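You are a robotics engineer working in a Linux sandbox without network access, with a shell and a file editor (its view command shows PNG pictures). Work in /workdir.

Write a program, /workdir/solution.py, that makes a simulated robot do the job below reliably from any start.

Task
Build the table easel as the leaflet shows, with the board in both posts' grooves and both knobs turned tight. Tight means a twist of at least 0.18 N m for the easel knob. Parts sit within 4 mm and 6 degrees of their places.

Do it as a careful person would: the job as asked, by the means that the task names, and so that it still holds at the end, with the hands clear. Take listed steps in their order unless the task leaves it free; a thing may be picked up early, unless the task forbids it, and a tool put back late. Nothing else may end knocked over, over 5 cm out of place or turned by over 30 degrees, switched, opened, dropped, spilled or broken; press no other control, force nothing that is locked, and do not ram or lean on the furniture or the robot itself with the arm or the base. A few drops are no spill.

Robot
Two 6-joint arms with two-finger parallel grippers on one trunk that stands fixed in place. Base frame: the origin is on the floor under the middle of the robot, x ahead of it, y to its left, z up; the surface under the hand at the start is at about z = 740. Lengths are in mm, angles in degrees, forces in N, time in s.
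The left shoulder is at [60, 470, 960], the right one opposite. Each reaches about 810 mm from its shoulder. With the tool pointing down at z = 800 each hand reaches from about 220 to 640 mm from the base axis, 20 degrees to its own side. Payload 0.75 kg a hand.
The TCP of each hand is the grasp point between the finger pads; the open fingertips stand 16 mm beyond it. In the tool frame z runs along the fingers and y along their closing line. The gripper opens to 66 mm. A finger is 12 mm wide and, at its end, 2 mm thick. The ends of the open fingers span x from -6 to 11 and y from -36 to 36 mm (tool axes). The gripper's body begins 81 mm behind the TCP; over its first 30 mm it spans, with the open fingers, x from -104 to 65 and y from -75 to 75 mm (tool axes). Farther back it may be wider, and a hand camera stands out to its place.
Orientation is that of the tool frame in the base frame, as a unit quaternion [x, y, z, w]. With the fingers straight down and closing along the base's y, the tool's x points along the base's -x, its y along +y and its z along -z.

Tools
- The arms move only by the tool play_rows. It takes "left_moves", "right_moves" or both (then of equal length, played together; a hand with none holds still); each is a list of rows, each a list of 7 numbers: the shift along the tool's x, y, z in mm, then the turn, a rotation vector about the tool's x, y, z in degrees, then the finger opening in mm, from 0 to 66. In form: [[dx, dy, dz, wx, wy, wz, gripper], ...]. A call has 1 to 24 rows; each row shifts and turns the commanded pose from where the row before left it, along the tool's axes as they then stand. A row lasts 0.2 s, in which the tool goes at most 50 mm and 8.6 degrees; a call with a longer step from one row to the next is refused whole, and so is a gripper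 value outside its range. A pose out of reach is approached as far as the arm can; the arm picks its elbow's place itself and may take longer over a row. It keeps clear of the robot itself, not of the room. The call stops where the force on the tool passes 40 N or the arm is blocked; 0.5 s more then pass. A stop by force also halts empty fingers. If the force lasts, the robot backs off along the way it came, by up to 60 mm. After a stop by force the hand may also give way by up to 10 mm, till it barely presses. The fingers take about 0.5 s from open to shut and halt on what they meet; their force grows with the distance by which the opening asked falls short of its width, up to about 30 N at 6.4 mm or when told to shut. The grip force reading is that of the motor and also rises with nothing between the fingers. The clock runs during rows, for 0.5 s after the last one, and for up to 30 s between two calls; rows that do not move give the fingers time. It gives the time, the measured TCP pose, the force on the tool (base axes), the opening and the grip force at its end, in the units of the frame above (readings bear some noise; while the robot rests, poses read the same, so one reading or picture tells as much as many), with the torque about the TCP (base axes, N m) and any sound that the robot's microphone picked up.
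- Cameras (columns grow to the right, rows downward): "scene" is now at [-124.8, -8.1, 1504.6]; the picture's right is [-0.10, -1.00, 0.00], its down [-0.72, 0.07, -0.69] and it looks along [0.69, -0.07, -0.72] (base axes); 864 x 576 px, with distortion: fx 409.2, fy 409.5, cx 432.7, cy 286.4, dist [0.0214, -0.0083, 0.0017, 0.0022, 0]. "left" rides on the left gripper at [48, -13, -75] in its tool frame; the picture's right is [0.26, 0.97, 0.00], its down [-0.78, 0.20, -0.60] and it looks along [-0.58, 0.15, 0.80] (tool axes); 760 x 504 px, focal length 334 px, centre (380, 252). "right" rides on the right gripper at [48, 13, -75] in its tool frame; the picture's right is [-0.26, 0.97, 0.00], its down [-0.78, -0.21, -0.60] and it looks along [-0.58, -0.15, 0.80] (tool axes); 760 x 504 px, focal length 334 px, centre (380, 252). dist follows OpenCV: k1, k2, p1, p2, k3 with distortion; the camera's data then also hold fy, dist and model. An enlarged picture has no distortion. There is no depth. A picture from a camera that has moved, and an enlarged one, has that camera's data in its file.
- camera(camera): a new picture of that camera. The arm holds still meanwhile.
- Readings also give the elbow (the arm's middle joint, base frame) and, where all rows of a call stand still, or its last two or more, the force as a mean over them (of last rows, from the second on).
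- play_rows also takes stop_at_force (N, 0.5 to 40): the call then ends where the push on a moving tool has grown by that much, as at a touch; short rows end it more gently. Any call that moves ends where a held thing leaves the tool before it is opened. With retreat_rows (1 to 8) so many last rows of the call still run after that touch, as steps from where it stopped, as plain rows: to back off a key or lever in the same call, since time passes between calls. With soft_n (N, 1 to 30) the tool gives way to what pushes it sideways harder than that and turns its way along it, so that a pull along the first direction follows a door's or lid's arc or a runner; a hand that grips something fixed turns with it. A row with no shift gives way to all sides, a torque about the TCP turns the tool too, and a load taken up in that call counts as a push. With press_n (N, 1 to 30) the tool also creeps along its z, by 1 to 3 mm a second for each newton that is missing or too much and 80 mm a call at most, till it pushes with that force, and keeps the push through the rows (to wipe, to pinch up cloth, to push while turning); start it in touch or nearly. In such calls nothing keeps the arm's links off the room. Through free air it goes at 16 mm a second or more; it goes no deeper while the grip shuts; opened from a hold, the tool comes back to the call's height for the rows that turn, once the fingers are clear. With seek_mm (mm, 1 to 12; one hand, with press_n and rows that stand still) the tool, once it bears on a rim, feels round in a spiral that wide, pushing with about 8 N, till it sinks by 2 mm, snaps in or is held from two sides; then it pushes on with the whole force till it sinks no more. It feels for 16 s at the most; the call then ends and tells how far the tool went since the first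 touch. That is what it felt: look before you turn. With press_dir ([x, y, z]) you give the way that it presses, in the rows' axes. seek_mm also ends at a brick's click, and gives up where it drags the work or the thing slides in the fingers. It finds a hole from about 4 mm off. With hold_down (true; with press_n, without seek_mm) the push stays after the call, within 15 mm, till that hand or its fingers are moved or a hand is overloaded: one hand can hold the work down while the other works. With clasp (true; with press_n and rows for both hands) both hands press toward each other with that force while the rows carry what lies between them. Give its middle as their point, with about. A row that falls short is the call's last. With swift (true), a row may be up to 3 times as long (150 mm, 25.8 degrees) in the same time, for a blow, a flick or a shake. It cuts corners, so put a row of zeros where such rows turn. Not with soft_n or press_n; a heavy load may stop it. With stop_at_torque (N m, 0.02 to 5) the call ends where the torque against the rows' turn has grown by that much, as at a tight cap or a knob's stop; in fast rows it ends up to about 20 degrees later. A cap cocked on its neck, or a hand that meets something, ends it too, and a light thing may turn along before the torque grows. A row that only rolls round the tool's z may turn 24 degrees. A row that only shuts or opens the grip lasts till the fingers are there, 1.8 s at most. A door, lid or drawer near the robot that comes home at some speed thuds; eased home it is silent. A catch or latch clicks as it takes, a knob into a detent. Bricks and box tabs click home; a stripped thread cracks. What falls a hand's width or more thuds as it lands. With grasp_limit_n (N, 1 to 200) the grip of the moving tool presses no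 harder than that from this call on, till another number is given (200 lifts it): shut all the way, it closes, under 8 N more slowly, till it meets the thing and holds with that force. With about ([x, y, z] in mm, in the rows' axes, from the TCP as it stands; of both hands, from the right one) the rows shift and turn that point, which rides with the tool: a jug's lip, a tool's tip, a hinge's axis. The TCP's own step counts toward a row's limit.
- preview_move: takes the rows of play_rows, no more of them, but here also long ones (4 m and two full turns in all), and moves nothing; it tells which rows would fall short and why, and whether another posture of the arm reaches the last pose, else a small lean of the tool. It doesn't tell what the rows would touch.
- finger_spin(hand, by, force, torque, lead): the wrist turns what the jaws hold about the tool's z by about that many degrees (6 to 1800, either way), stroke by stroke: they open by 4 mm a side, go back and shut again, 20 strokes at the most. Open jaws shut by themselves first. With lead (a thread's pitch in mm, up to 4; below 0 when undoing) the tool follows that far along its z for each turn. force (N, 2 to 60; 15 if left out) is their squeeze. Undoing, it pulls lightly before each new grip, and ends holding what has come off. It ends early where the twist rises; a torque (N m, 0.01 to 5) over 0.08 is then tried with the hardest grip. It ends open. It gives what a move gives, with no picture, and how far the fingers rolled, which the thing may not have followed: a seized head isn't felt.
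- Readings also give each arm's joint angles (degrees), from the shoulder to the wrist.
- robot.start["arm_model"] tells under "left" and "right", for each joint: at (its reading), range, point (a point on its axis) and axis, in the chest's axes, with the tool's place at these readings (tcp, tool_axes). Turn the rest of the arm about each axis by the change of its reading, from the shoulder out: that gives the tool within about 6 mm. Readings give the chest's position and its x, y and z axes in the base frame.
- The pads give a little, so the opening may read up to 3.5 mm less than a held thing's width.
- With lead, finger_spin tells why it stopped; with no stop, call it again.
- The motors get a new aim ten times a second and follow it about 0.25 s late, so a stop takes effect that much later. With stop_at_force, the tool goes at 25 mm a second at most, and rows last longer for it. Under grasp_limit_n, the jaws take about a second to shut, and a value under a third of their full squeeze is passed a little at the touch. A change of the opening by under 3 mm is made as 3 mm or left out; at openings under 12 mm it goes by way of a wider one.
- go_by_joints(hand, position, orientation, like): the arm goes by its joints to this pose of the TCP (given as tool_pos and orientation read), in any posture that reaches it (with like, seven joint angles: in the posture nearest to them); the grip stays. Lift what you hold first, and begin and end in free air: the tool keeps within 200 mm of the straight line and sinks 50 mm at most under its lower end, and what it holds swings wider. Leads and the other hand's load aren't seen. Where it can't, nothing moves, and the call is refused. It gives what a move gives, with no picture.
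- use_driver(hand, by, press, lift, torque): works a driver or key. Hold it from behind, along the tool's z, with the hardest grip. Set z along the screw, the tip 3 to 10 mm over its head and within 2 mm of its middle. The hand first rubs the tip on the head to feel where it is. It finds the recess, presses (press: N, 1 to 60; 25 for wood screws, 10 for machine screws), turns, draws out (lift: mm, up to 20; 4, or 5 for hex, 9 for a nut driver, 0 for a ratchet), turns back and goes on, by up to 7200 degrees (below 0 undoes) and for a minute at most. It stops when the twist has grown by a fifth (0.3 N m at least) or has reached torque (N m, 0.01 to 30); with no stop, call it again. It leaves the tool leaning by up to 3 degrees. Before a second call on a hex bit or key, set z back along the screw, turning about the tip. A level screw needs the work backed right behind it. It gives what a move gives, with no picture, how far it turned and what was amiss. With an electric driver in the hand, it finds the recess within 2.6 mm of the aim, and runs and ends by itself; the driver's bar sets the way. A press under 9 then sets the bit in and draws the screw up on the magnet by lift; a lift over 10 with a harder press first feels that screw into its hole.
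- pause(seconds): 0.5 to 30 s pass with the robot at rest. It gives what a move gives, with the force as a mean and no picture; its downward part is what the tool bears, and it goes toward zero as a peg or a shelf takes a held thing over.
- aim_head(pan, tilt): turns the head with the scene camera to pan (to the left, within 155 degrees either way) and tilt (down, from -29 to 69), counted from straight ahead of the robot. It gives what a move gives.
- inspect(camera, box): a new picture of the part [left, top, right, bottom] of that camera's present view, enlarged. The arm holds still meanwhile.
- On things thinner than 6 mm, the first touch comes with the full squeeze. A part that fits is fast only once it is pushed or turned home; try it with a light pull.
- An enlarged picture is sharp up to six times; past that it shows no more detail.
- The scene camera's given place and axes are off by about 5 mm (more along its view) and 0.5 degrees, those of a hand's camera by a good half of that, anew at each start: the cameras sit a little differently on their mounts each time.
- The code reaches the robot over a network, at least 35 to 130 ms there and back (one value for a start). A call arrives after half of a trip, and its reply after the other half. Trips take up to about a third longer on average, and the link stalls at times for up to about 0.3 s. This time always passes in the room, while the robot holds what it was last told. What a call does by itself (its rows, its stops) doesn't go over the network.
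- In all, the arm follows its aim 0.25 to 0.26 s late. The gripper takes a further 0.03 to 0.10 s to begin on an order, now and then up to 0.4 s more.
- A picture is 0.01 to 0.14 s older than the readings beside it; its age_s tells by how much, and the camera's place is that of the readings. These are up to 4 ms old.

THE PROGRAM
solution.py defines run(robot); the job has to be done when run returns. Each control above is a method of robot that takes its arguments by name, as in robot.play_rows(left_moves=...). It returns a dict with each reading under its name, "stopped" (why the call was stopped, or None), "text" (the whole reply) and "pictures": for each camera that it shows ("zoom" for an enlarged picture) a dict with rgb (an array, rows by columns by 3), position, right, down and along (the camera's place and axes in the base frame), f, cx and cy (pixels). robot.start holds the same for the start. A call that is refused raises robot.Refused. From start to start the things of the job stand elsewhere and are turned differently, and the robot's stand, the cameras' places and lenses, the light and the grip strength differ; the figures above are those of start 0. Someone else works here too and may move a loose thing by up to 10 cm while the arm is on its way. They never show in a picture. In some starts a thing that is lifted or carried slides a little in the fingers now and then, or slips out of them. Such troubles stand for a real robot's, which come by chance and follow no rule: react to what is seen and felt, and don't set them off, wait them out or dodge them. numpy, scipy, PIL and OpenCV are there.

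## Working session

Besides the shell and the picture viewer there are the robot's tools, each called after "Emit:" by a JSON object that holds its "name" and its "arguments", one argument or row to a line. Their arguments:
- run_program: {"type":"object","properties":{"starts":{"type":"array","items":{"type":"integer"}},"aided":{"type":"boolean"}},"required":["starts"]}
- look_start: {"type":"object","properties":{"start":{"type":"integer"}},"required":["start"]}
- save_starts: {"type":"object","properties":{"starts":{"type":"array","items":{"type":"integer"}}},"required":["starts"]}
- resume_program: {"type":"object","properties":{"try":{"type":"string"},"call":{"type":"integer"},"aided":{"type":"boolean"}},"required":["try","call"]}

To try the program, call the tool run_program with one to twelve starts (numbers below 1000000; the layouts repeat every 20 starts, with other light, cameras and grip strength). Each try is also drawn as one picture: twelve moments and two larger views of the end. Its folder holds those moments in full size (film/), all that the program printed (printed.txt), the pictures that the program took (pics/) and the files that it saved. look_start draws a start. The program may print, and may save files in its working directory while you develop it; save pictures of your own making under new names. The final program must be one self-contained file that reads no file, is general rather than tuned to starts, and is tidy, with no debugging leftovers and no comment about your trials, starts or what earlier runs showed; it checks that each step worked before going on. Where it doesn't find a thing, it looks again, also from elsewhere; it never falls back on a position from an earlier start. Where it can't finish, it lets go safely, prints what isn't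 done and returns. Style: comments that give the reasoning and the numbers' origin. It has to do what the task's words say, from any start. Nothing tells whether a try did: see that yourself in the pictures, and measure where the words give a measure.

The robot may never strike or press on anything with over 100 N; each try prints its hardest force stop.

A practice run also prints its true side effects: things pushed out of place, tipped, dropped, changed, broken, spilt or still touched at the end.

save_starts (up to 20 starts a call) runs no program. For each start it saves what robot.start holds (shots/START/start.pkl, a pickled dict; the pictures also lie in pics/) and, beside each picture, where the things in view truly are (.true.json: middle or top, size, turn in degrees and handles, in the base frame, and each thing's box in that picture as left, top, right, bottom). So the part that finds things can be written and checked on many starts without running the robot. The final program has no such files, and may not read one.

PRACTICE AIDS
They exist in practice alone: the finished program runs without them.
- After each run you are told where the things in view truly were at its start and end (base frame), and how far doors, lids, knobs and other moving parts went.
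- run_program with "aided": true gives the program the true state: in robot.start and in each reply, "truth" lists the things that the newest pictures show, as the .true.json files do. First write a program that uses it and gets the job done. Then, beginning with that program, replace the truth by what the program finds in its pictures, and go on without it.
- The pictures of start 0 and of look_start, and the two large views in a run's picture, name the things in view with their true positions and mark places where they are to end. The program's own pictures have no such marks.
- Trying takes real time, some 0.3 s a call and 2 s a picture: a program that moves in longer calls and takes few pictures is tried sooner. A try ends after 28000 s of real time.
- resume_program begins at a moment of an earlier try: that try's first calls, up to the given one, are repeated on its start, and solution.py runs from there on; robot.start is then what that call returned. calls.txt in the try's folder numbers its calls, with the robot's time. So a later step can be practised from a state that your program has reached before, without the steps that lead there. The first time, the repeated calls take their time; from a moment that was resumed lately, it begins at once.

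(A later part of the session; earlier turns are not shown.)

```bash
cd /workdir; wc src/*.py; cat src/10_geometry.py src/20_shapes.py
```

```text
    94    346   2646 src/10_geometry.py
   288   1729  13612 src/20_shapes.py
   316   2274  17573 src/30_vision.py
    64    378   2832 src/40_kinematics.py
   262   1769  14435 src/50_arm.py
   298   1754  14856 src/60_eyes.py
   423   3429  24967 src/70_plan.py
   361   2048  18272 src/80_skills.py
   217   1242  10762 src/90_job.py
  2323  14969 119955 total
import itertools
from collections import Counter, namedtuple

import cv2
import numpy as np
from scipy.linalg import block_diag
from scipy.spatial import ConvexHull
from scipy.spatial.transform import Rotation

# ---------------------------------------------------------------------------
# Geometry. Poses are 4 x 4 matrices, lengths mm, angles degrees.
# ---------------------------------------------------------------------------

X, Y, Z = np.eye(3)


def unit(v):
    v = np.asarray(v, float)
    return v / (np.linalg.norm(v, axis=-1, keepdims=True) + 1e-12)


def pose(rotation=None, position=(0, 0, 0)):
    t = np.eye(4)
    if rotation is not None:
        t[:3, :3] = rotation
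    t[:3, 3] = position
    return t


def shift(x=0.0, y=0.0, z=0.0):
    return pose(None, (x, y, z))


def turn(axis, angle, about=(0, 0, 0)):
    """The motion that turns by `angle` round `axis` through the point `about`."""
    r = cv2.Rodrigues(unit(axis) * np.radians(angle))[0]
    return pose(r, np.asarray(about, float) - r @ about)


def frame(z, x, position=(0, 0, 0)):
    """The pose with this z axis whose x axis lies nearest to `x`."""
    z = unit(z)
    x = unit(np.asarray(x, float) - z * np.dot(x, z))
    return pose(np.c_[x, np.cross(z, x), z], position)


def inverse(t):
    return pose(t[:3, :3].T, -t[:3, :3].T @ t[:3, 3])


def apply(t, points):
    return np.asarray(points, float) @ t[:3, :3].T + t[:3, 3]


def rotvec(t):
    return np.degrees(Rotation.from_matrix(t[:3, :3]).as_rotvec())


def twist(step, about=(0, 0, 0)):
    """The motion that turns by the rotation vector step[3:] round `about`, then shifts by step[:3]."""
    return shift(*step[:3]) @ turn(step[3:], np.linalg.norm(step[3:]), about)


def difference(a, b, point=(0, 0, 0)):
    """Shift of a body's `point` and turn, in the axes of the frame both poses are given in, from b to a."""
    return np.r_[apply(a, point) - apply(b, point), rotvec(a @ inverse(b))]


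def gap(a, b, point=(0, 0, 0)):
    """Distance and angle between two poses."""
    d = difference(a, b, point)
    return np.linalg.norm(d[:3]), np.linalg.norm(d[3:])


def blend(a, b, share, point=(0, 0, 0)):
    """The pose on the way from a to b along which the body's `point` goes straight."""
    return twist(difference(b, a, point) * share, apply(a, point)) @ a


def heading(v):
    return np.degrees(np.arctan2(v[1], v[0]))


def angle_between(a, b):
    return np.degrees(np.arccos(np.clip(unit(a) @ unit(b), -1, 1)))


def wrap(angle, period=360):
    return (angle + period / 2) % period - period / 2


def ramp(v, zero, one):
    return np.clip((v - zero) / (one - zero), 0, 1)


# ---------------------------------------------------------------------------
# Shapes. Outer sizes are the kit's; holes, grooves and chamfers were measured in
# enlarged pictures of the parts and of the gripper.
# ---------------------------------------------------------------------------

TABLE = 740.0                 # the surface under the hands
TRAY_FLOOR = TABLE + 4
BASE_TOP = TABLE + 30
POST_X, FORK_X, CUP_X = 100.0, 92.0, 82.0    # the base's holes, either side of its middle
FORK_Y, CUP_Y = 54.0, -53.0
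SOCKET_DEPTH, SLOT_DEPTH, RECESS_DEPTH = 22.0, 22.0, 20.0
POST_LENGTH, STUD_LENGTH = 179.5, 22.5
NOTCH_FLOOR = 50.0            # above the fork's foot
BOARD_WIDTH, BOARD_HEIGHT = 189.0, 156.0
RAIL_THICKNESS = 12.0
KNOB_HEIGHT, KNOB_GRIP = 21.0, 13.0      # the pads bear on the middle of its head
THREAD_LENGTH = 6.5           # a knob drops onto its stud till it is this far over the rail; M6, so 1 mm a turn
FINGER_TIP = 16.0             # beyond the TCP
PINCH = np.array([3.5, 0, 10])    # the middle of the pads' ends, in the tool's axes: that is where they bear


def rectangle(width, depth, radius=0.0, middle=(0, 0)):
    points = []
    for k, corner in enumerate(((1, 1), (-1, 1), (-1, -1), (1, -1))):
        for a in np.radians(90 * k + (np.linspace(0, 90, 5) if radius else np.zeros(1))):
            points.append(np.multiply(corner, (width / 2 - radius, depth / 2 - radius))
                          + radius * np.array([np.cos(a), np.sin(a)]))
    return np.array(points) + middle


def circle(radius, middle=(0, 0), count=36):
    a = np.arange(count) * 2 * np.pi / count
    return np.c_[np.cos(a), np.sin(a)] * np.reshape(radius, (-1, 1)) + middle


def extrude(outline, *heights):
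    return np.array([(x, y, z) for z in heights for x, y in outline], float)


def cuboid(xs, ys, zs):
    return np.array(list(itertools.product(xs, ys, zs)), float)


class Solid:
    """A convex piece of a body: it hides what lies behind it and is in the way of the hands."""

    def __init__(self, points):
        hull = ConvexHull(points)
        self.corners = np.asarray(points, float)[hull.vertices]
        self.planes = np.unique(np.round(hull.equations, 3), axis=0)
        self.middle = (self.corners.min(0) + self.corners.max(0)) / 2
        self.radius = np.linalg.norm(self.corners - self.middle, axis=1).max()

    def skin(self, spacing=9.0):
        """Points along the edges: two convex solids that meet have an edge of one inside the other."""
        on_face = np.abs(self.corners @ self.planes[:, :3].T + self.planes[:, 3]) < 0.2
        points = [self.corners]
        for i, j in zip(*np.nonzero(np.triu(on_face.astype(int) @ on_face.T >= 2, 1))):
            count = int(np.linalg.norm(self.corners[i] - self.corners[j]) / spacing)
            points.append(np.linspace(self.corners[i], self.corners[j], count + 2)[1:-1])
        points = np.vstack(points)
        return points[np.unique(np.round(points / (spacing / 2)), axis=0, return_index=True)[1]]

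    def distance(self, points):
        """Distance to the farthest face plane: exact in front of a face, too small near a corner."""
        return (points @ self.planes[:, :3].T + self.planes[:, 3]).max(-1)

    def hides(self, points, eye):
        start = points @ self.planes[:, :3].T + self.planes[:, 3] + 0.25
        rate = unit(eye - points) @ self.planes[:, :3].T
        reach = -start / np.where(np.abs(rate) < 1e-9, 1e-9, rate)
        enter = np.where(rate < 0, reach, 0).max(1)
        leave = np.where(rate >= 0, reach, np.inf).min(1)
        return np.minimum(leave, np.linalg.norm(eye - points, axis=1)) > np.maximum(enter, 0) + 0.1


class Shape:
    """Points along a body's edges, each with the two faces that meet there, and its solids."""
    SPACING = 2.0

    def __init__(self, colour):
        self.colour = colour
        self.solids = []
        self.samples = []
        self.bulk = []                # the corners of what has the body's own colour

    def edge(self, a, b, normals, chamfer=0.0, rim=False, colour=None):
        """`rim`: the edge of a hole, with the body's own colour on both sides."""
        length = np.linalg.norm(b - a)
        count = max(1, round(length / self.SPACING))
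        n1, n2 = unit(normals)
        inward1, inward2 = unit(n1 * (n1 @ n2) - n2), unit(n2 * (n1 @ n2) - n1)
        for share in (np.arange(count) + 0.5) / count:
            self.samples.append((a + (b - a) * share, unit(b - a), n1, n2, inward1, inward2, chamfer,
                                 rim, n1 @ n2 < 0.6, length / count, colour or self.colour))

    def outline(self, outline, z, up, chamfer=0.0, rim=False, place=np.eye(4), colour=None):
        for a, b in zip(outline, np.roll(outline, -1, 0)):
            out = unit([b[1] - a[1], a[0] - b[0], 0]) * (-1 if rim else 1)
            self.edge(apply(place, [*a, z]), apply(place, [*b, z]), np.array([up * Z, out]) @ place[:3, :3].T,
                      chamfer, rim, colour)

    def prism(self, outline, low, high, chamfers=(0, 0, 0), place=np.eye(4), pieces=None, ends=(1, 1), colour=None):
        """An anticlockwise outline drawn out along z; chamfers at its foot, sides and top."""
        for wanted, z, up, chamfer in zip(ends, (low, high), (-1, 1), chamfers[::2]):
            if wanted:
                self.outline(outline, z, up, chamfer, place=place, colour=colour)
        for before, point, after in zip(np.roll(outline, 1, 0), outline, np.roll(outline, -1, 0)):
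            u, v = point - before, after - point
            if u[0] * v[1] - u[1] * v[0] > 1e-6:
                normals = np.array([[u[1], -u[0], 0], [v[1], -v[0], 0]]) @ place[:3, :3].T
                self.edge(apply(place, [*point, low + chamfers[0]]), apply(place, [*point, high - chamfers[2]]),
                          normals, chamfers[1], colour=colour)
        for piece in pieces or [outline]:
            self.solids.append(Solid(apply(place, extrude(piece, low, high))))
            if colour is None:
                self.bulk += list(self.solids[-1].corners)
        return self

    def finish(self, creases=True):
        """`creases`: whether an edge shows where both its faces are in view."""
        if self.samples:
            (self.points, self.tangents, self.normal1, self.normal2, self.inward1, self.inward2, self.chamfers,
             self.rims, self.sharp, self.lengths, self.colours) = map(np.array, zip(*self.samples))
            self.sharp &= creases
        self.corners = np.vstack([s.corners for s in self.solids])
        self.bulk = np.array(self.bulk or self.corners)
        self.middle = (self.bulk.min(0) + self.bulk.max(0)) / 2
        self.radius = np.linalg.norm(self.corners - self.middle, axis=1).max()
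        self.skin = np.vstack([s.skin() for s in self.solids])
        return self


UPRIGHT = turn(X, 90)         # stands an outline drawn in x and y up in x and z


def base_shape():
    """Origin in the middle of the top; x along it, y toward the forks."""
    s = Shape("wood").prism(rectangle(250, 172, 10), -30, 0, (1, 0, 1))
    for side in (-1, 1):
        for hole in (rectangle(23, 23, 0, (side * POST_X, 0)), rectangle(13, 35, 0, (side * FORK_X, FORK_Y)),
                     circle(22.7, (side * CUP_X, CUP_Y))):
            s.outline(hole, 0, 1, 0.1, rim=True)
    return s.finish()


def fork_shape():
    """Origin under the foot; x across the prongs, z toward them."""
    half = np.array([(17, 0), (17, 63), (13, 68), (8, 68), (5.7, 62), (5.7, 52.5), (3, NOTCH_FLOOR)])
    prong = np.array([(5.7, 50), (17, 50), (17, 63), (13, 68), (8, 68), (5.7, 62)])
    pieces = [rectangle(34, 50, 0, (0, 25)), prong, prong * (-1, 1)]
    return Shape("blue").prism(np.r_[half, half[::-1] * (-1, 1)], -6, 6, (0.8, 0.8, 0.8), UPRIGHT, pieces).finish()


def post_shape():
    """Origin under the foot; z toward the stud, the groove on the +x face."""
    s = Shape("wood")
    cheek = rectangle(6, 8.5, 0, (8, 6.75))
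    s.prism(rectangle(22, 22), 0, POST_LENGTH, (0.5, 0.35, 0.2), pieces=[rectangle(16, 22, 0, (-3, 0)), cheek, cheek * (1, -1)])
    for side in (-1, 1):
        s.edge(np.array([11, 2.5 * side, 1.5]), np.array([11, 2.5 * side, POST_LENGTH]), [X, -side * Y], rim=True)
    s.prism(circle(2.9, count=16), POST_LENGTH, POST_LENGTH + STUD_LENGTH - 0.6, (0, 0, 1.0), ends=(0, 1), colour="any")
    return s.finish()


def board_shape():
    """Origin in the middle; x along the long edges, y through it."""
    return Shape("green").prism(rectangle(BOARD_WIDTH, BOARD_HEIGHT, 4), -2, 2, (0.9, 0, 0.9), UPRIGHT).finish(creases=False)


def rail_shape():
    """Origin in the middle; x along it, z along its holes."""
    s = Shape("wood").prism(rectangle(232, 24, 6.5), -6, 6, (0.8, 0, 0.8))
    for side, up in itertools.product((-1, 1), (-1, 1)):
        s.outline(circle(3.45, (side * POST_X, 0), 16), 6 * up, up, 0.6, rim=True)
    return s.finish()


def roll_shape():
    """Origin in the middle; z along the axle."""
    s = Shape("white").prism(circle(20.9), -80, 80, (0.5, 0, 0.5))
    s.prism(circle(5, count=20), 80, 105.6, (0, 0, 0.8), ends=(0, 1), colour="wood")
    s.prism(circle(5, count=20), -105.6, -80, (0.8, 0, 0), ends=(1, 0), colour="wood")
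    return s.finish()


def cup_shape():
    """Origin under the bottom; z toward the mouth."""
    s = Shape("yellow").prism(circle(21.8), 0, 54, (1.6, 0, 0.4))
    s.outline(circle(19.8), 54, 1, 0.2, rim=True)
    return s.finish(creases=False)


def knob_shape():
    """Origin under the hub; z toward the head, a lobe on x."""
    s = Shape("red").prism(circle(15.75 + np.cos(np.arange(48) * np.pi / 4), count=48), 7, KNOB_HEIGHT, (0.3, 0, 0.7))
    return s.prism(circle(10, count=24), 0, 7, (0.5, 0, 0), ends=(1, 0)).finish(creases=False)


def tray_shape():
    """Origin under the middle; x along the longer sides."""
    rims = [rectangle(330, 6, 0, (0, s * 137)) for s in (-1, 1)] + [rectangle(6, 280, 0, (s * 162, 0)) for s in (-1, 1)]
    s = Shape("tray").prism(rectangle(330, 280, 14), 0, 16, (3.5, 0, 6), pieces=rims)
    s.solids.append(Solid(extrude(rectangle(330, 280), 0, TRAY_FLOOR - TABLE)))
    return s.finish(creases=False)


def block_shape(*pieces):
    """A body that is only in the way and isn't looked for."""
    s = Shape(None)
    s.solids = [Solid(p) for p in pieces]
    return s.finish()


def finger_shape(side):
    """In the tool's axes, from the inner face at the tip. The faces part toward the root."""
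    def section(xs, ys, z):
        return np.array([(xs[0], ys[0], z), (xs[0], ys[1], z), (xs[1], ys[1], z), (xs[1], ys[0], z)]) * (1, side, 1)

    tip, neck = section((-1.5, 8.5), (0, 1.8), FINGER_TIP), section((-11.7, 14.7), (2.7, 14.5), -14)
    knee, root = section((-30, 28), (8, 28), -45), section((-22, 22), (8, 28), -79)
    s = Shape("black")
    normals = [unit(np.cross(tip[(k + 1) % 4] - tip[k], neck[k] - tip[k])) for k in range(4)]
    normals = [n * np.sign(n @ (tip[k] - np.r_[tip, neck].mean(0))) for k, n in enumerate(normals)]
    for k in range(4):
        s.edge(tip[k], tip[(k + 1) % 4], [normals[k], Z])
        s.edge(tip[k], neck[k], [normals[k], normals[k - 1]])
    s.solids = [Solid(np.r_[tip, neck]), Solid(np.r_[neck, knee, root])]
    return s.finish(creases=False)


def palm_shape(side):
    """The fingers' slide, their motor, a bracket, the camera and the wrist, in the tool's axes."""
    return block_shape(cuboid((-38, 33), (-75, 75), (-104, -79)), cuboid((-38, 15), (-22, 22), (-140, -104)),
                       cuboid((-114, -37), (-24, 24), (-144, -102)),
                       cuboid((41, 66), (-13 * side - 14, -13 * side + 14), (-98, -76)),
                       cuboid((-30, 30), (-30, 30), (-215, -140)))


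UPPER_ARM_SHAPE = block_shape(cuboid((-35, 35), (-45, 45), (0, 270)), cuboid((-30, 95), (-55, 55), (260, 340)))
FOREARM_SHAPE = block_shape(cuboid((0, 190), (-22, 22), (-22, 22)), cuboid((190, 320), (-38, 38), (-26, 26)))
SHAPES = dict(base=base_shape(), fork=fork_shape(), post=post_shape(), board=board_shape(), rail=rail_shape(),
              roll=roll_shape(), cup=cup_shape(), knob=knob_shape(), tray=tray_shape())


class Body:
    """A shape at a pose, given in its parent's frame (the room's if it has none).

    `doubt` is the covariance of that pose at the next look: of the shift of the `pivot` and of the
    turn, along the parent's axes. After a look it goes back to `play`."""

    def __init__(self, name, shape=None, local=None, parent=None):
        self.name, self.shape, self.parent = name, shape, parent
        self.local = np.eye(4) if local is None else local
        self.guesses = []             # other poses that it may have taken
        self.allow(0, 0)

    @property
    def pose(self):
        return self.local if self.parent is None else self.parent.pose @ self.local

    @pose.setter
    def pose(self, value):
        self.local = value if self.parent is None else inverse(self.parent.pose) @ value

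    def attach(self, parent):
        where = self.pose
        self.parent = parent
        self.pose = where

    def lineage(self):
        return [self] + (self.parent.lineage() if self.parent else [])

    def allow(self, shifts, turns, pivot=(0, 0, 0)):
        self.play = self.doubt = variances(shifts, turns)
        self.pivot = np.asarray(pivot, float)

    def loosen(self, shifts, turns):
        self.doubt = self.play + variances(shifts, turns)


def placed(bodies):
    return [(body.shape, body.pose) for body in bodies]


def variances(shifts, turns):
    return np.diag(np.r_[np.broadcast_to(shifts, 3), np.broadcast_to(turns, 3)] ** 2 + 1e-6)
```

```bash
cd /workdir; cat src/30_vision.py src/40_kinematics.py
```

```text
# ---------------------------------------------------------------------------
# Vision: the shapes' edges are fitted to the edges in one or more pictures.
# ---------------------------------------------------------------------------

def likeness(colour, rgb):
    """How much pixels look like a material, 0 to 1. Ratios of the channels are used, since they
    outlast shade and exposure; the bounds lie midway between the kit's colours."""
    log = np.log(rgb + 8.0)
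    r, b, level = log[..., 0] - log[..., 1], log[..., 2] - log[..., 1], rgb.max(-1)
    if colour == "wood":
        return ramp(r - b, 0.16, 0.3) * ramp(r, 0.0, 0.07) * ramp(r, 0.6, 0.45) * ramp(b, -0.95, -0.75) * ramp(b, -0.05, -0.12)
    if colour == "blue":
        return ramp(b, 0.22, 0.36) * ramp(r, 0.15, 0.05) * ramp(b + r, -0.02, 0.08)
    if colour == "green":
        return ramp(r, -0.1, -0.2) * ramp(b, -0.03, -0.12)
    if colour == "yellow":
        return ramp(b, -0.6, -0.8) * ramp(r, 0.7, 0.5) * ramp(r + 0.42 * b, 0.0, -0.1)
    if colour == "red":
        return ramp(r, 0.25, 0.4) * ramp(r + 1.2 * b, 0.05, 0.2)
    if colour == "white":
        return ramp(np.abs(r - b), 0.2, 0.1) * ramp(np.abs(r + b), 0.3, 0.2) * ramp(level, 50, 75)
    if colour == "tray":
        return ramp(b - r, 0.08, 0.15) * ramp(b, 0.36, 0.25) * ramp(b, -0.06, 0.0) * ramp(level, 45, 70)
    if colour == "black":
        return ramp(level, 85, 60) * ramp(np.abs(r - b), 0.45, 0.3) * ramp(np.abs(r + b), 0.45, 0.3)
    return np.ones(r.shape)


def white_balance(rgb):
    """Gains that make the commonest pale colour, which is the table's, grey."""
    pixels = np.asarray(rgb, float)[::3, ::3].reshape(-1, 3)
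    log = np.log(pixels[(pixels.max(1) > 90) & (pixels.max(1) < 245)] + 1)
    tints, tint = log - log.mean(1, keepdims=True), np.zeros(3)
    for width in (0.15, 0.1, 0.06, 0.04, 0.04, 0.04):
        near = np.exp(-0.5 * ((tints - tint) ** 2).sum(1) / width ** 2)
        tint = near @ tints / (near.sum() + 1e-9)
    return np.exp(-tint)


class View:
    """A picture, and the body that carries the camera at `offset`."""

    def __init__(self, picture, carrier, offset=np.eye(4), balance=(1, 1, 1)):
        self.carrier, self.offset = carrier, offset
        self.rgb = cv2.GaussianBlur(np.asarray(picture["rgb"], np.float32), (0, 0), 0.7) * np.float32(balance)
        self.size = np.array(self.rgb.shape[1::-1])
        self.focal = np.array([picture["f"], picture.get("fy", picture["f"])], float)
        self.centre = np.array([picture["cx"], picture["cy"]], float) - 0.5    # pixels count from their corners
        self.dist = np.r_[np.ravel(picture.get("dist", [])), np.zeros(5)][:5]

    @property
    def pose(self):
        return self.carrier.pose @ self.offset

    def project(self, points):
        """Pixels and depths of points in the room."""
        q = apply(inverse(self.pose), points)
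        depth = q[..., 2]
        x, y = (np.clip(q[..., k] / np.maximum(depth, 1.0), -1.8, 1.8) for k in (0, 1))
        k1, k2, p1, p2, k3 = self.dist
        rr = x * x + y * y
        radial = 1 + rr * (k1 + rr * (k2 + rr * k3))
        bent = np.stack([x * radial + 2 * p1 * x * y + p2 * (rr + 2 * x * x),
                         y * radial + p1 * (rr + 2 * y * y) + 2 * p2 * x * y], -1)
        return bent * self.focal + self.centre, depth

    def shows(self, points, margin=3):
        pixels, depth = self.project(points)
        return (depth > 15) & np.all((pixels > margin) & (pixels < self.size - 1 - margin), -1)

    def may_show(self, body):
        pixels, depth = self.project(apply(body.pose, body.shape.middle))
        reach = 1.5 * self.focal[0] * (body.shape.radius + 15) / max(depth, 1)
        return depth > -body.shape.radius and (depth < body.shape.radius or np.all((pixels > -reach) & (pixels < self.size + reach)))

    def on_plane(self, pixels, height):
        """Where the rays through these pixels meet a level plane."""
        flat = cv2.undistortPoints(((np.reshape(pixels, (-1, 1, 2)) - self.centre) / self.focal), np.eye(3), self.dist)
        rays = np.c_[flat[:, 0], np.ones(len(flat))] @ self.pose[:3, :3].T
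        eye = self.pose[:3, 3]
        return eye + rays * ((height - eye[2]) / np.minimum(rays[:, 2], -1e-3))[:, None]

    def sample(self, pixels):
        flat = np.asarray(pixels, np.float32).reshape(len(pixels), -1, 2)
        return cv2.remap(self.rgb, flat, None, cv2.INTER_LINEAR, borderMode=cv2.BORDER_REPLICATE).reshape(*pixels.shape[:-1], 3)


def stated_pose(picture):
    axes = np.array([picture["right"], picture["down"], picture["along"]], float).T
    return pose(Rotation.from_matrix(axes).as_matrix(), picture["position"])


def hidden(points, eye, screens):
    """Which points of the room are covered by one of a list of (shape, pose)."""
    covered = np.zeros(len(points), bool)
    rays = unit(points - eye)
    for shape, where in screens:
        back = inverse(where)
        local_eye, local_points, local_rays = apply(back, eye), apply(back, points), rays @ back[:3, :3].T
        for solid in shape.solids:
            to_middle = solid.middle - local_eye
            near = ~covered & (to_middle @ to_middle - (local_rays @ to_middle) ** 2 < solid.radius ** 2)
            if near.any() and solid.distance(local_eye) > 0:
                covered[near] = solid.hides(local_points[near], local_eye)
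    return covered


class Trace:
    """The edges of one body that one view should show, and the edges found near them."""
    KEPT = 4      # rival edges kept for each point

    def __init__(self, view, body, others):
        self.view, self.body = view, body
        s, where = body.shape, body.pose
        eye = view.pose[:3, 3]
        sight = unit(apply(inverse(where), eye) - s.points)
        facing1, facing2 = (sight * s.normal1).sum(1), (sight * s.normal2).sum(1)
        contour = (facing1 > 0) != (facing2 > 0)
        crease = (facing1 > 0.15) & (facing2 > 0.15) & s.sharp
        # A face seen almost edge-on merges with the contour beside it, so it gives no crease.
        use = np.flatnonzero((contour | crease) & (np.abs((sight * s.tangents).sum(1)) < 0.95))
        across = unit(np.cross(sight[use], s.tangents[use]))
        across *= np.where((across * (s.normal1 + s.normal2)[use]).sum(1) < 0, -1, 1)[:, None]
        # Of a chamfer's two edges the contour is the outer one; a crease is taken midway between them.
        first = ((s.inward1 - s.inward2)[use] * across).sum(1) > 0
        share = np.where(contour[use], first, 0.5)[:, None]
        points = s.points[use] + s.chamfers[use, None] * (share * s.inward1[use] + (1 - share) * s.inward2[use])
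        seen = view.shows(apply(where, points), 5)
        seen[seen] = ~hidden(apply(where, (s.points[use] + 0.3 * across)[seen]), eye, placed(others))
        use, self.points, across = use[seen], points[seen], across[seen]
        self.contour, self.rim, self.colours = contour[use], s.rims[use], s.colours[use]
        self.pixels, depth = view.project(apply(where, self.points))
        self.scale = view.focal[0] / depth
        along = view.project(apply(where, self.points + 0.5 * s.tangents[use]))[0] - self.pixels
        outward = view.project(apply(where, self.points + 0.5 * across))[0] - self.pixels
        self.along = unit(along)
        self.normal = self.along[:, ::-1] * (1, -1)
        self.normal *= np.where((self.normal * outward).sum(1) < 0, -1, 1)[:, None]
        self.lengths = s.lengths[use] * np.minimum(1, 2 * np.linalg.norm(along, axis=1) / self.scale)

    def __len__(self):
        return len(self.points)

    def search(self, reach):
        """Keeps the strongest edges within `reach` pixels; those with the body's colour on the inside count most."""
        steps = np.arange(-int(reach) - 4, int(reach) + 5)
        line = self.pixels[:, None] + self.normal[:, None] * steps[:, None]
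        strip = sum(self.view.sample(line + self.along[:, None] * k) for k in (-2, 0, 2)) / 3
        slope = np.linalg.norm(strip[:, 2:] - strip[:, :-2], axis=-1)
        inner, outer = strip[:, 1:-7], strip[:, 7:-1]
        inside, outside = np.zeros(inner.shape[:2]), np.zeros(inner.shape[:2])
        for colour in set(self.colours):
            rows = self.colours == colour
            inside[rows], outside[rows] = likeness(colour, inner[rows]), likeness(colour, outer[rows])
        before, here, after = slope[:, 2:-4], slope[:, 3:-3], slope[:, 4:-2]
        contrast = np.linalg.norm(outer - inner, axis=-1) / (np.linalg.norm(outer + inner, axis=-1) / 2 + 40)
        own_beyond = (self.rim | ~self.contour)[:, None]
        strength = inside * np.where(own_beyond, 0.7 * outside, 1 - 0.55 * outside)
        if self.body.shape.colour != "black":
            strength *= 1 - 0.6 * likeness("black", outer) * ~own_beyond    # may be a finger's edge instead
            strength = np.maximum(strength, 0.16)       # glare and deep shade take the colour away
        strength *= ramp(contrast, 0.035, 0.2)
        strength *= (here >= before) & (here > after) & (here > 2.5) * (here > 0.15 * np.linalg.norm(outer - inner, axis=-1))
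        best = np.argsort(-strength, axis=1)[:, :self.KEPT]
        fine = np.clip((before - after) / (2 * np.minimum(before - 2 * here + after, -1e-3)), -0.5, 0.5)
        self.offsets = np.take_along_axis(steps[4:-4] + fine, best, 1)
        self.strengths = np.take_along_axis(strength, best, 1)

    def misses(self):
        """Pixels from each predicted edge to its rivals, at the bodies' present poses."""
        now = self.view.project(apply(self.body.pose, self.points))[0]
        return self.offsets - ((now - self.pixels) * self.normal).sum(1)[:, None]

    def hits(self):
        return ((np.abs(self.misses()) < 2.2 * self.noise()[:, None]) & (self.strengths > 0.1)).any(1)

    def jacobian(self, free):
        """Pixels that each edge point moves outward for each mm or degree that a free body moves."""
        points = apply(self.body.pose, self.points)
        camera = self.view.pose
        q = apply(inverse(camera), points)
        pull = np.c_[self.normal, -(self.normal * q[:, :2]).sum(1) / q[:, 2]] * (self.view.focal[0] / q[:, 2:])
        pull = pull @ camera[:3, :3].T
        result = np.zeros((len(points), len(free), 6))
        for k, body in enumerate(free):
            sign = (body in self.body.lineage()) - (body in self.view.carrier.lineage())
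            if sign:
                axes = body.parent.pose[:3, :3] if body.parent else np.eye(3)
                lever = points - apply(body.pose, body.pivot)
                result[:, k] = sign * np.c_[pull @ axes, np.radians(np.cross(lever, pull) @ axes)]
        return result.reshape(len(points), -1)

    def noise(self):
        """Pixels by which a true edge may miss: 0.5 px of the picture and 0.2 mm of the shape."""
        return np.hypot(0.5, 0.2 * self.scale)


class Fit:
    """Moves the free bodies, within their doubt, till the subjects' edges lie on those in the views.

    Each edge point is drawn to all its rivals by their strength and nearness; the nearness that
    counts shrinks from the whole doubt to the picture's noise, so wrong edges drop out."""
    CORRELATED = 10.0     # mm of an edge whose errors go together and count as one measurement

    def __init__(self, views, subjects, free, others=()):
        self.free, self.starts = free, [body.local for body in free]
        others = list(dict.fromkeys([*subjects, *others]))
        self.prior = self.covariance = block_diag(*[body.doubt for body in free])
        pairs = [(v, b) for v in views for b in subjects if v.may_show(b)]
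        spread, last = 1.0, False
        while not last:
            self.traces = [t for t in (Trace(v, b, others) for v, b in pairs) if len(t) > 3]
            jacobians = [t.jacobian(free) for t in self.traces]
            loose = [spread * np.sqrt((j @ self.prior * j).sum(1)) for j in jacobians]
            widths = [np.hypot(each, 1.3 * t.noise()) for t, each in zip(self.traces, loose)]
            for t, width in zip(self.traces, widths):
                t.search(np.clip(2.5 * width.max(), 4, 90))
            for shrink in (1, 0.8, 0.65, 0.5):
                self.step(jacobians, [width * shrink for width in widths])
            last = all(np.median(each / t.noise()) < 1.2 for t, each in zip(self.traces, loose))
            spread *= 0.55

    def step(self, jacobians, widths):
        normal = np.linalg.inv(self.prior)
        pull = -normal @ np.concatenate([self.moved(body) for body in self.free])
        for t, jacobian, width in zip(self.traces, jacobians, widths):
            width = np.maximum(width, 1.3 * t.noise())
            misses = t.misses()
            belief = t.strengths * np.exp(-0.5 * (misses / width[:, None]) ** 2)
            total = belief.sum(1)
            weight = total / (total + 0.15) * t.lengths / self.CORRELATED / np.maximum(t.noise(), 0.4 * width) ** 2
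            normal += jacobian.T @ (jacobian * weight[:, None])
            pull += jacobian.T @ (weight * (belief * misses).sum(1) / (total + 1e-9))
        self.covariance = np.linalg.inv(normal)
        for body, step in zip(self.free, (self.covariance @ pull).reshape(-1, 6)):
            body.local = twist(step, apply(body.local, body.pivot)) @ body.local

    def moved(self, body):
        return difference(body.local, self.starts[self.free.index(body)], body.pivot)

    def undo(self):
        for body, start in zip(self.free, self.starts):
            body.local = start

    def lengths(self, bodies):
        """Millimetres of the bodies' edges that the pictures bear out, and that they should."""
        traces = [t for t in self.traces if t.body in bodies]
        return sum(t.lengths[t.hits()].sum() for t in traces), sum(t.lengths.sum() for t in traces)

    def score(self, body):
        """Edges found less edges missed, to choose between poses."""
        found, expected = self.lengths([body])
        return found - 1.5 * (expected - found)

    def firmness(self, body):
        """The share of the body's edges that is borne out, in the direction where it is least: a post that
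        has slid along itself still fits with its long edges, but not with its ends. A few mm of edge say little,
        and so does a missing crease, which shows only where the light falls differently on its two faces."""
        found, expected = 5 * np.eye(3), 5 * np.eye(3)
        for t in (t for t in self.traces if t.body is body):
            across = t.normal @ t.view.pose[:3, :2].T
            expected += across.T @ (across * (t.lengths * np.maximum(t.contour, 0.3 + 0.7 * t.hits()))[:, None])
            found += across.T @ (across * (t.lengths * t.hits())[:, None])
        return np.linalg.eigvals(np.linalg.solve(expected, found)).real.min()

    def doubt(self, body):
        """The covariance that is left in a free body's pose."""
        k = 6 * self.free.index(body)
        return self.covariance[k:k + 6, k:k + 6]


def silhouette(shape, where, eye, height):
    """A shape's convex outline as seen from `eye`, cast on a level plane."""
    rays = apply(where, shape.bulk) - eye
    cast = eye[:2] + rays[:, :2] * ((height - eye[2]) / rays[:, 2:])
    return cv2.convexHull(cast.astype(np.float32))[:, 0]


def sightings(view, shape, rest, floor, period, area, known=()):
    """Places (score, x, y, turn) where a shape, resting in the pose `rest`, fills a patch of its colour.

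    The picture is laid flat at the height of the shape's middle, 2 mm to a cell, and the silhouette is
    slid over each patch in all turns. Its inside should be of that colour and a band round it not."""
    cell = 2.0
    corners = apply(rest, shape.corners)
    height = floor + corners[:, 2].max() / 2
    low = np.array(area[0], float)
    xs, ys = np.meshgrid(*[np.arange(a, b, cell) for a, b in zip(*area)])
    grid = np.stack([xs, ys, np.full_like(xs, height)], -1)
    mask = np.float32(likeness(shape.colour, view.sample(view.project(grid)[0])) * view.shows(grid, 1))
    eye = view.pose[:3, 3]
    for body in known:
        if body.shape.colour == shape.colour:
            cv2.fillConvexPoly(mask, np.int32((silhouette(body.shape, body.pose, eye, height) - low) / cell + 0.5), 0.0)
    reach = int(shape.radius * 1.3 / cell) + 8
    count, _, boxes, _ = cv2.connectedComponentsWithStats(np.uint8(mask > 0.6))
    padded = np.pad(mask, reach)
    found = []
    for left, top, width, depth, size in boxes[1:count]:
        middle = low + cell * np.array([left + width / 2, top + depth / 2])
        patch = padded[top:top + depth + 2 * reach, left:left + width + 2 * reach]
        for angle in np.arange(0, period, min(period, max(4, 400 / shape.radius))):
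            outline = silhouette(shape, shift(*middle, floor) @ turn(Z, angle) @ rest, eye, height) - middle
            inside = cv2.fillConvexPoly(np.zeros((2 * reach + 1,) * 2, np.float32), np.int32(outline / cell + reach + 0.5), 1.0)
            if size < 0.3 * inside.sum():
                break
            band = cv2.dilate(inside, np.ones((9, 9))) - inside
            scores = cv2.matchTemplate(patch, inside / inside.sum() - 0.7 * band / band.sum(), cv2.TM_CCORR)
            _, score, _, (column, row) = cv2.minMaxLoc(scores)
            found.append((score, *(low + cell * np.array([left + column, top + row])), angle))
    best = []
    for sighting in sorted(found, reverse=True):
        if sighting[0] > 0.4 and all(np.hypot(*np.subtract(sighting, other)[1:3]) > 20 for other in best):
            best.append(sighting)
    return best

# ---------------------------------------------------------------------------
# The arms' kinematics. Link lengths and ranges are those of robot.start["arm_model"].
# Joints: waist, shoulder, elbow, forearm roll, wrist pitch, wrist roll. The left arm's
# readings mirror the right one's; here both are counted as the right arm's.
# ---------------------------------------------------------------------------

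SIDE = dict(left=1, right=-1)
UPPER_ARM = np.array([59.55, 0, 300])
FOREARM, WRIST_TO_TCP = 300.0, 199.8
JOINT_LOW = np.array([-175, -104, 2, -175, -105, -175])
JOINT_HIGH = np.array([175, 70, 178, 175, 126, 175])
JOINT_AXES = np.array([Z, Y, Y, X, Y, X])
FLANGE = frame(X, -Z, (WRIST_TO_TCP, 0, 0))


def shoulder(side):
    return np.array([60.0, 470.0 * side, 960.0])


def links(side, q):
    """The frames just after each joint, and the tool's."""
    steps = (shift(*shoulder(side)), np.eye(4), shift(*UPPER_ARM) @ turn(Y, -90), np.eye(4), shift(FOREARM), np.eye(4))
    frames, t = [], np.eye(4)
    for step, axis, angle in zip(steps, JOINT_AXES, q):
        t = t @ step @ turn(axis, angle)
        frames.append(t)
    return frames + [t @ FLANGE]


def forward(side, q):
    return links(side, q)[-1]


def jacobian(side, q):
    """The tool's shift and turn, in the room's axes, for a degree of each joint."""
    frames = np.array(links(side, q))
    axes = np.einsum("jab,jb->ja", frames[:6, :3, :3], JOINT_AXES)
    return np.c_[np.radians(np.cross(axes, frames[6, :3, 3] - frames[:6, :3, 3])), axes].T


def postures(side, tool, margin=0.0):
    """The joint angles, elbow up, that give this pose and keep `margin` degrees from the stops."""
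    wrist = apply(tool, [0, 0, -WRIST_TO_TCP]) - shoulder(side)
    out, span, upper = np.hypot(*wrist[:2]), np.linalg.norm(wrist), np.linalg.norm(UPPER_ARM)
    if not 60 < span < upper + FOREARM - 1e-3:
        return []
    rise = np.degrees(np.arctan2(wrist[2], out) + np.arccos((upper ** 2 + span ** 2 - FOREARM ** 2) / (2 * upper * span)))
    bend = np.degrees(np.arccos((span ** 2 - upper ** 2 - FOREARM ** 2) / (2 * upper * FOREARM)))
    crank = np.degrees(np.arctan2(UPPER_ARM[0], UPPER_ARM[2]))
    arm = [heading(wrist), 90 - rise - crank, bend + crank]
    r = (turn(Z, arm[0]) @ turn(Y, arm[1] + arm[2] - 90))[:3, :3].T @ tool[:3, :3] @ FLANGE[:3, :3].T
    found = []
    for s in (1, -1):
        q = np.r_[arm, np.degrees([np.arctan2(s * r[1, 0], -s * r[2, 0]), s * np.arccos(np.clip(r[0, 0], -1, 1)),
                                   np.arctan2(s * r[0, 1], s * r[0, 2])])]
        if np.all((q > JOINT_LOW + margin) & (q < JOINT_HIGH - margin)):
            found.append(q)
    return found


def nearest_posture(side, tool, near, margin=0.0):
    return min(postures(side, tool, margin), key=lambda q: np.abs(q - near).sum(), default=None)
```

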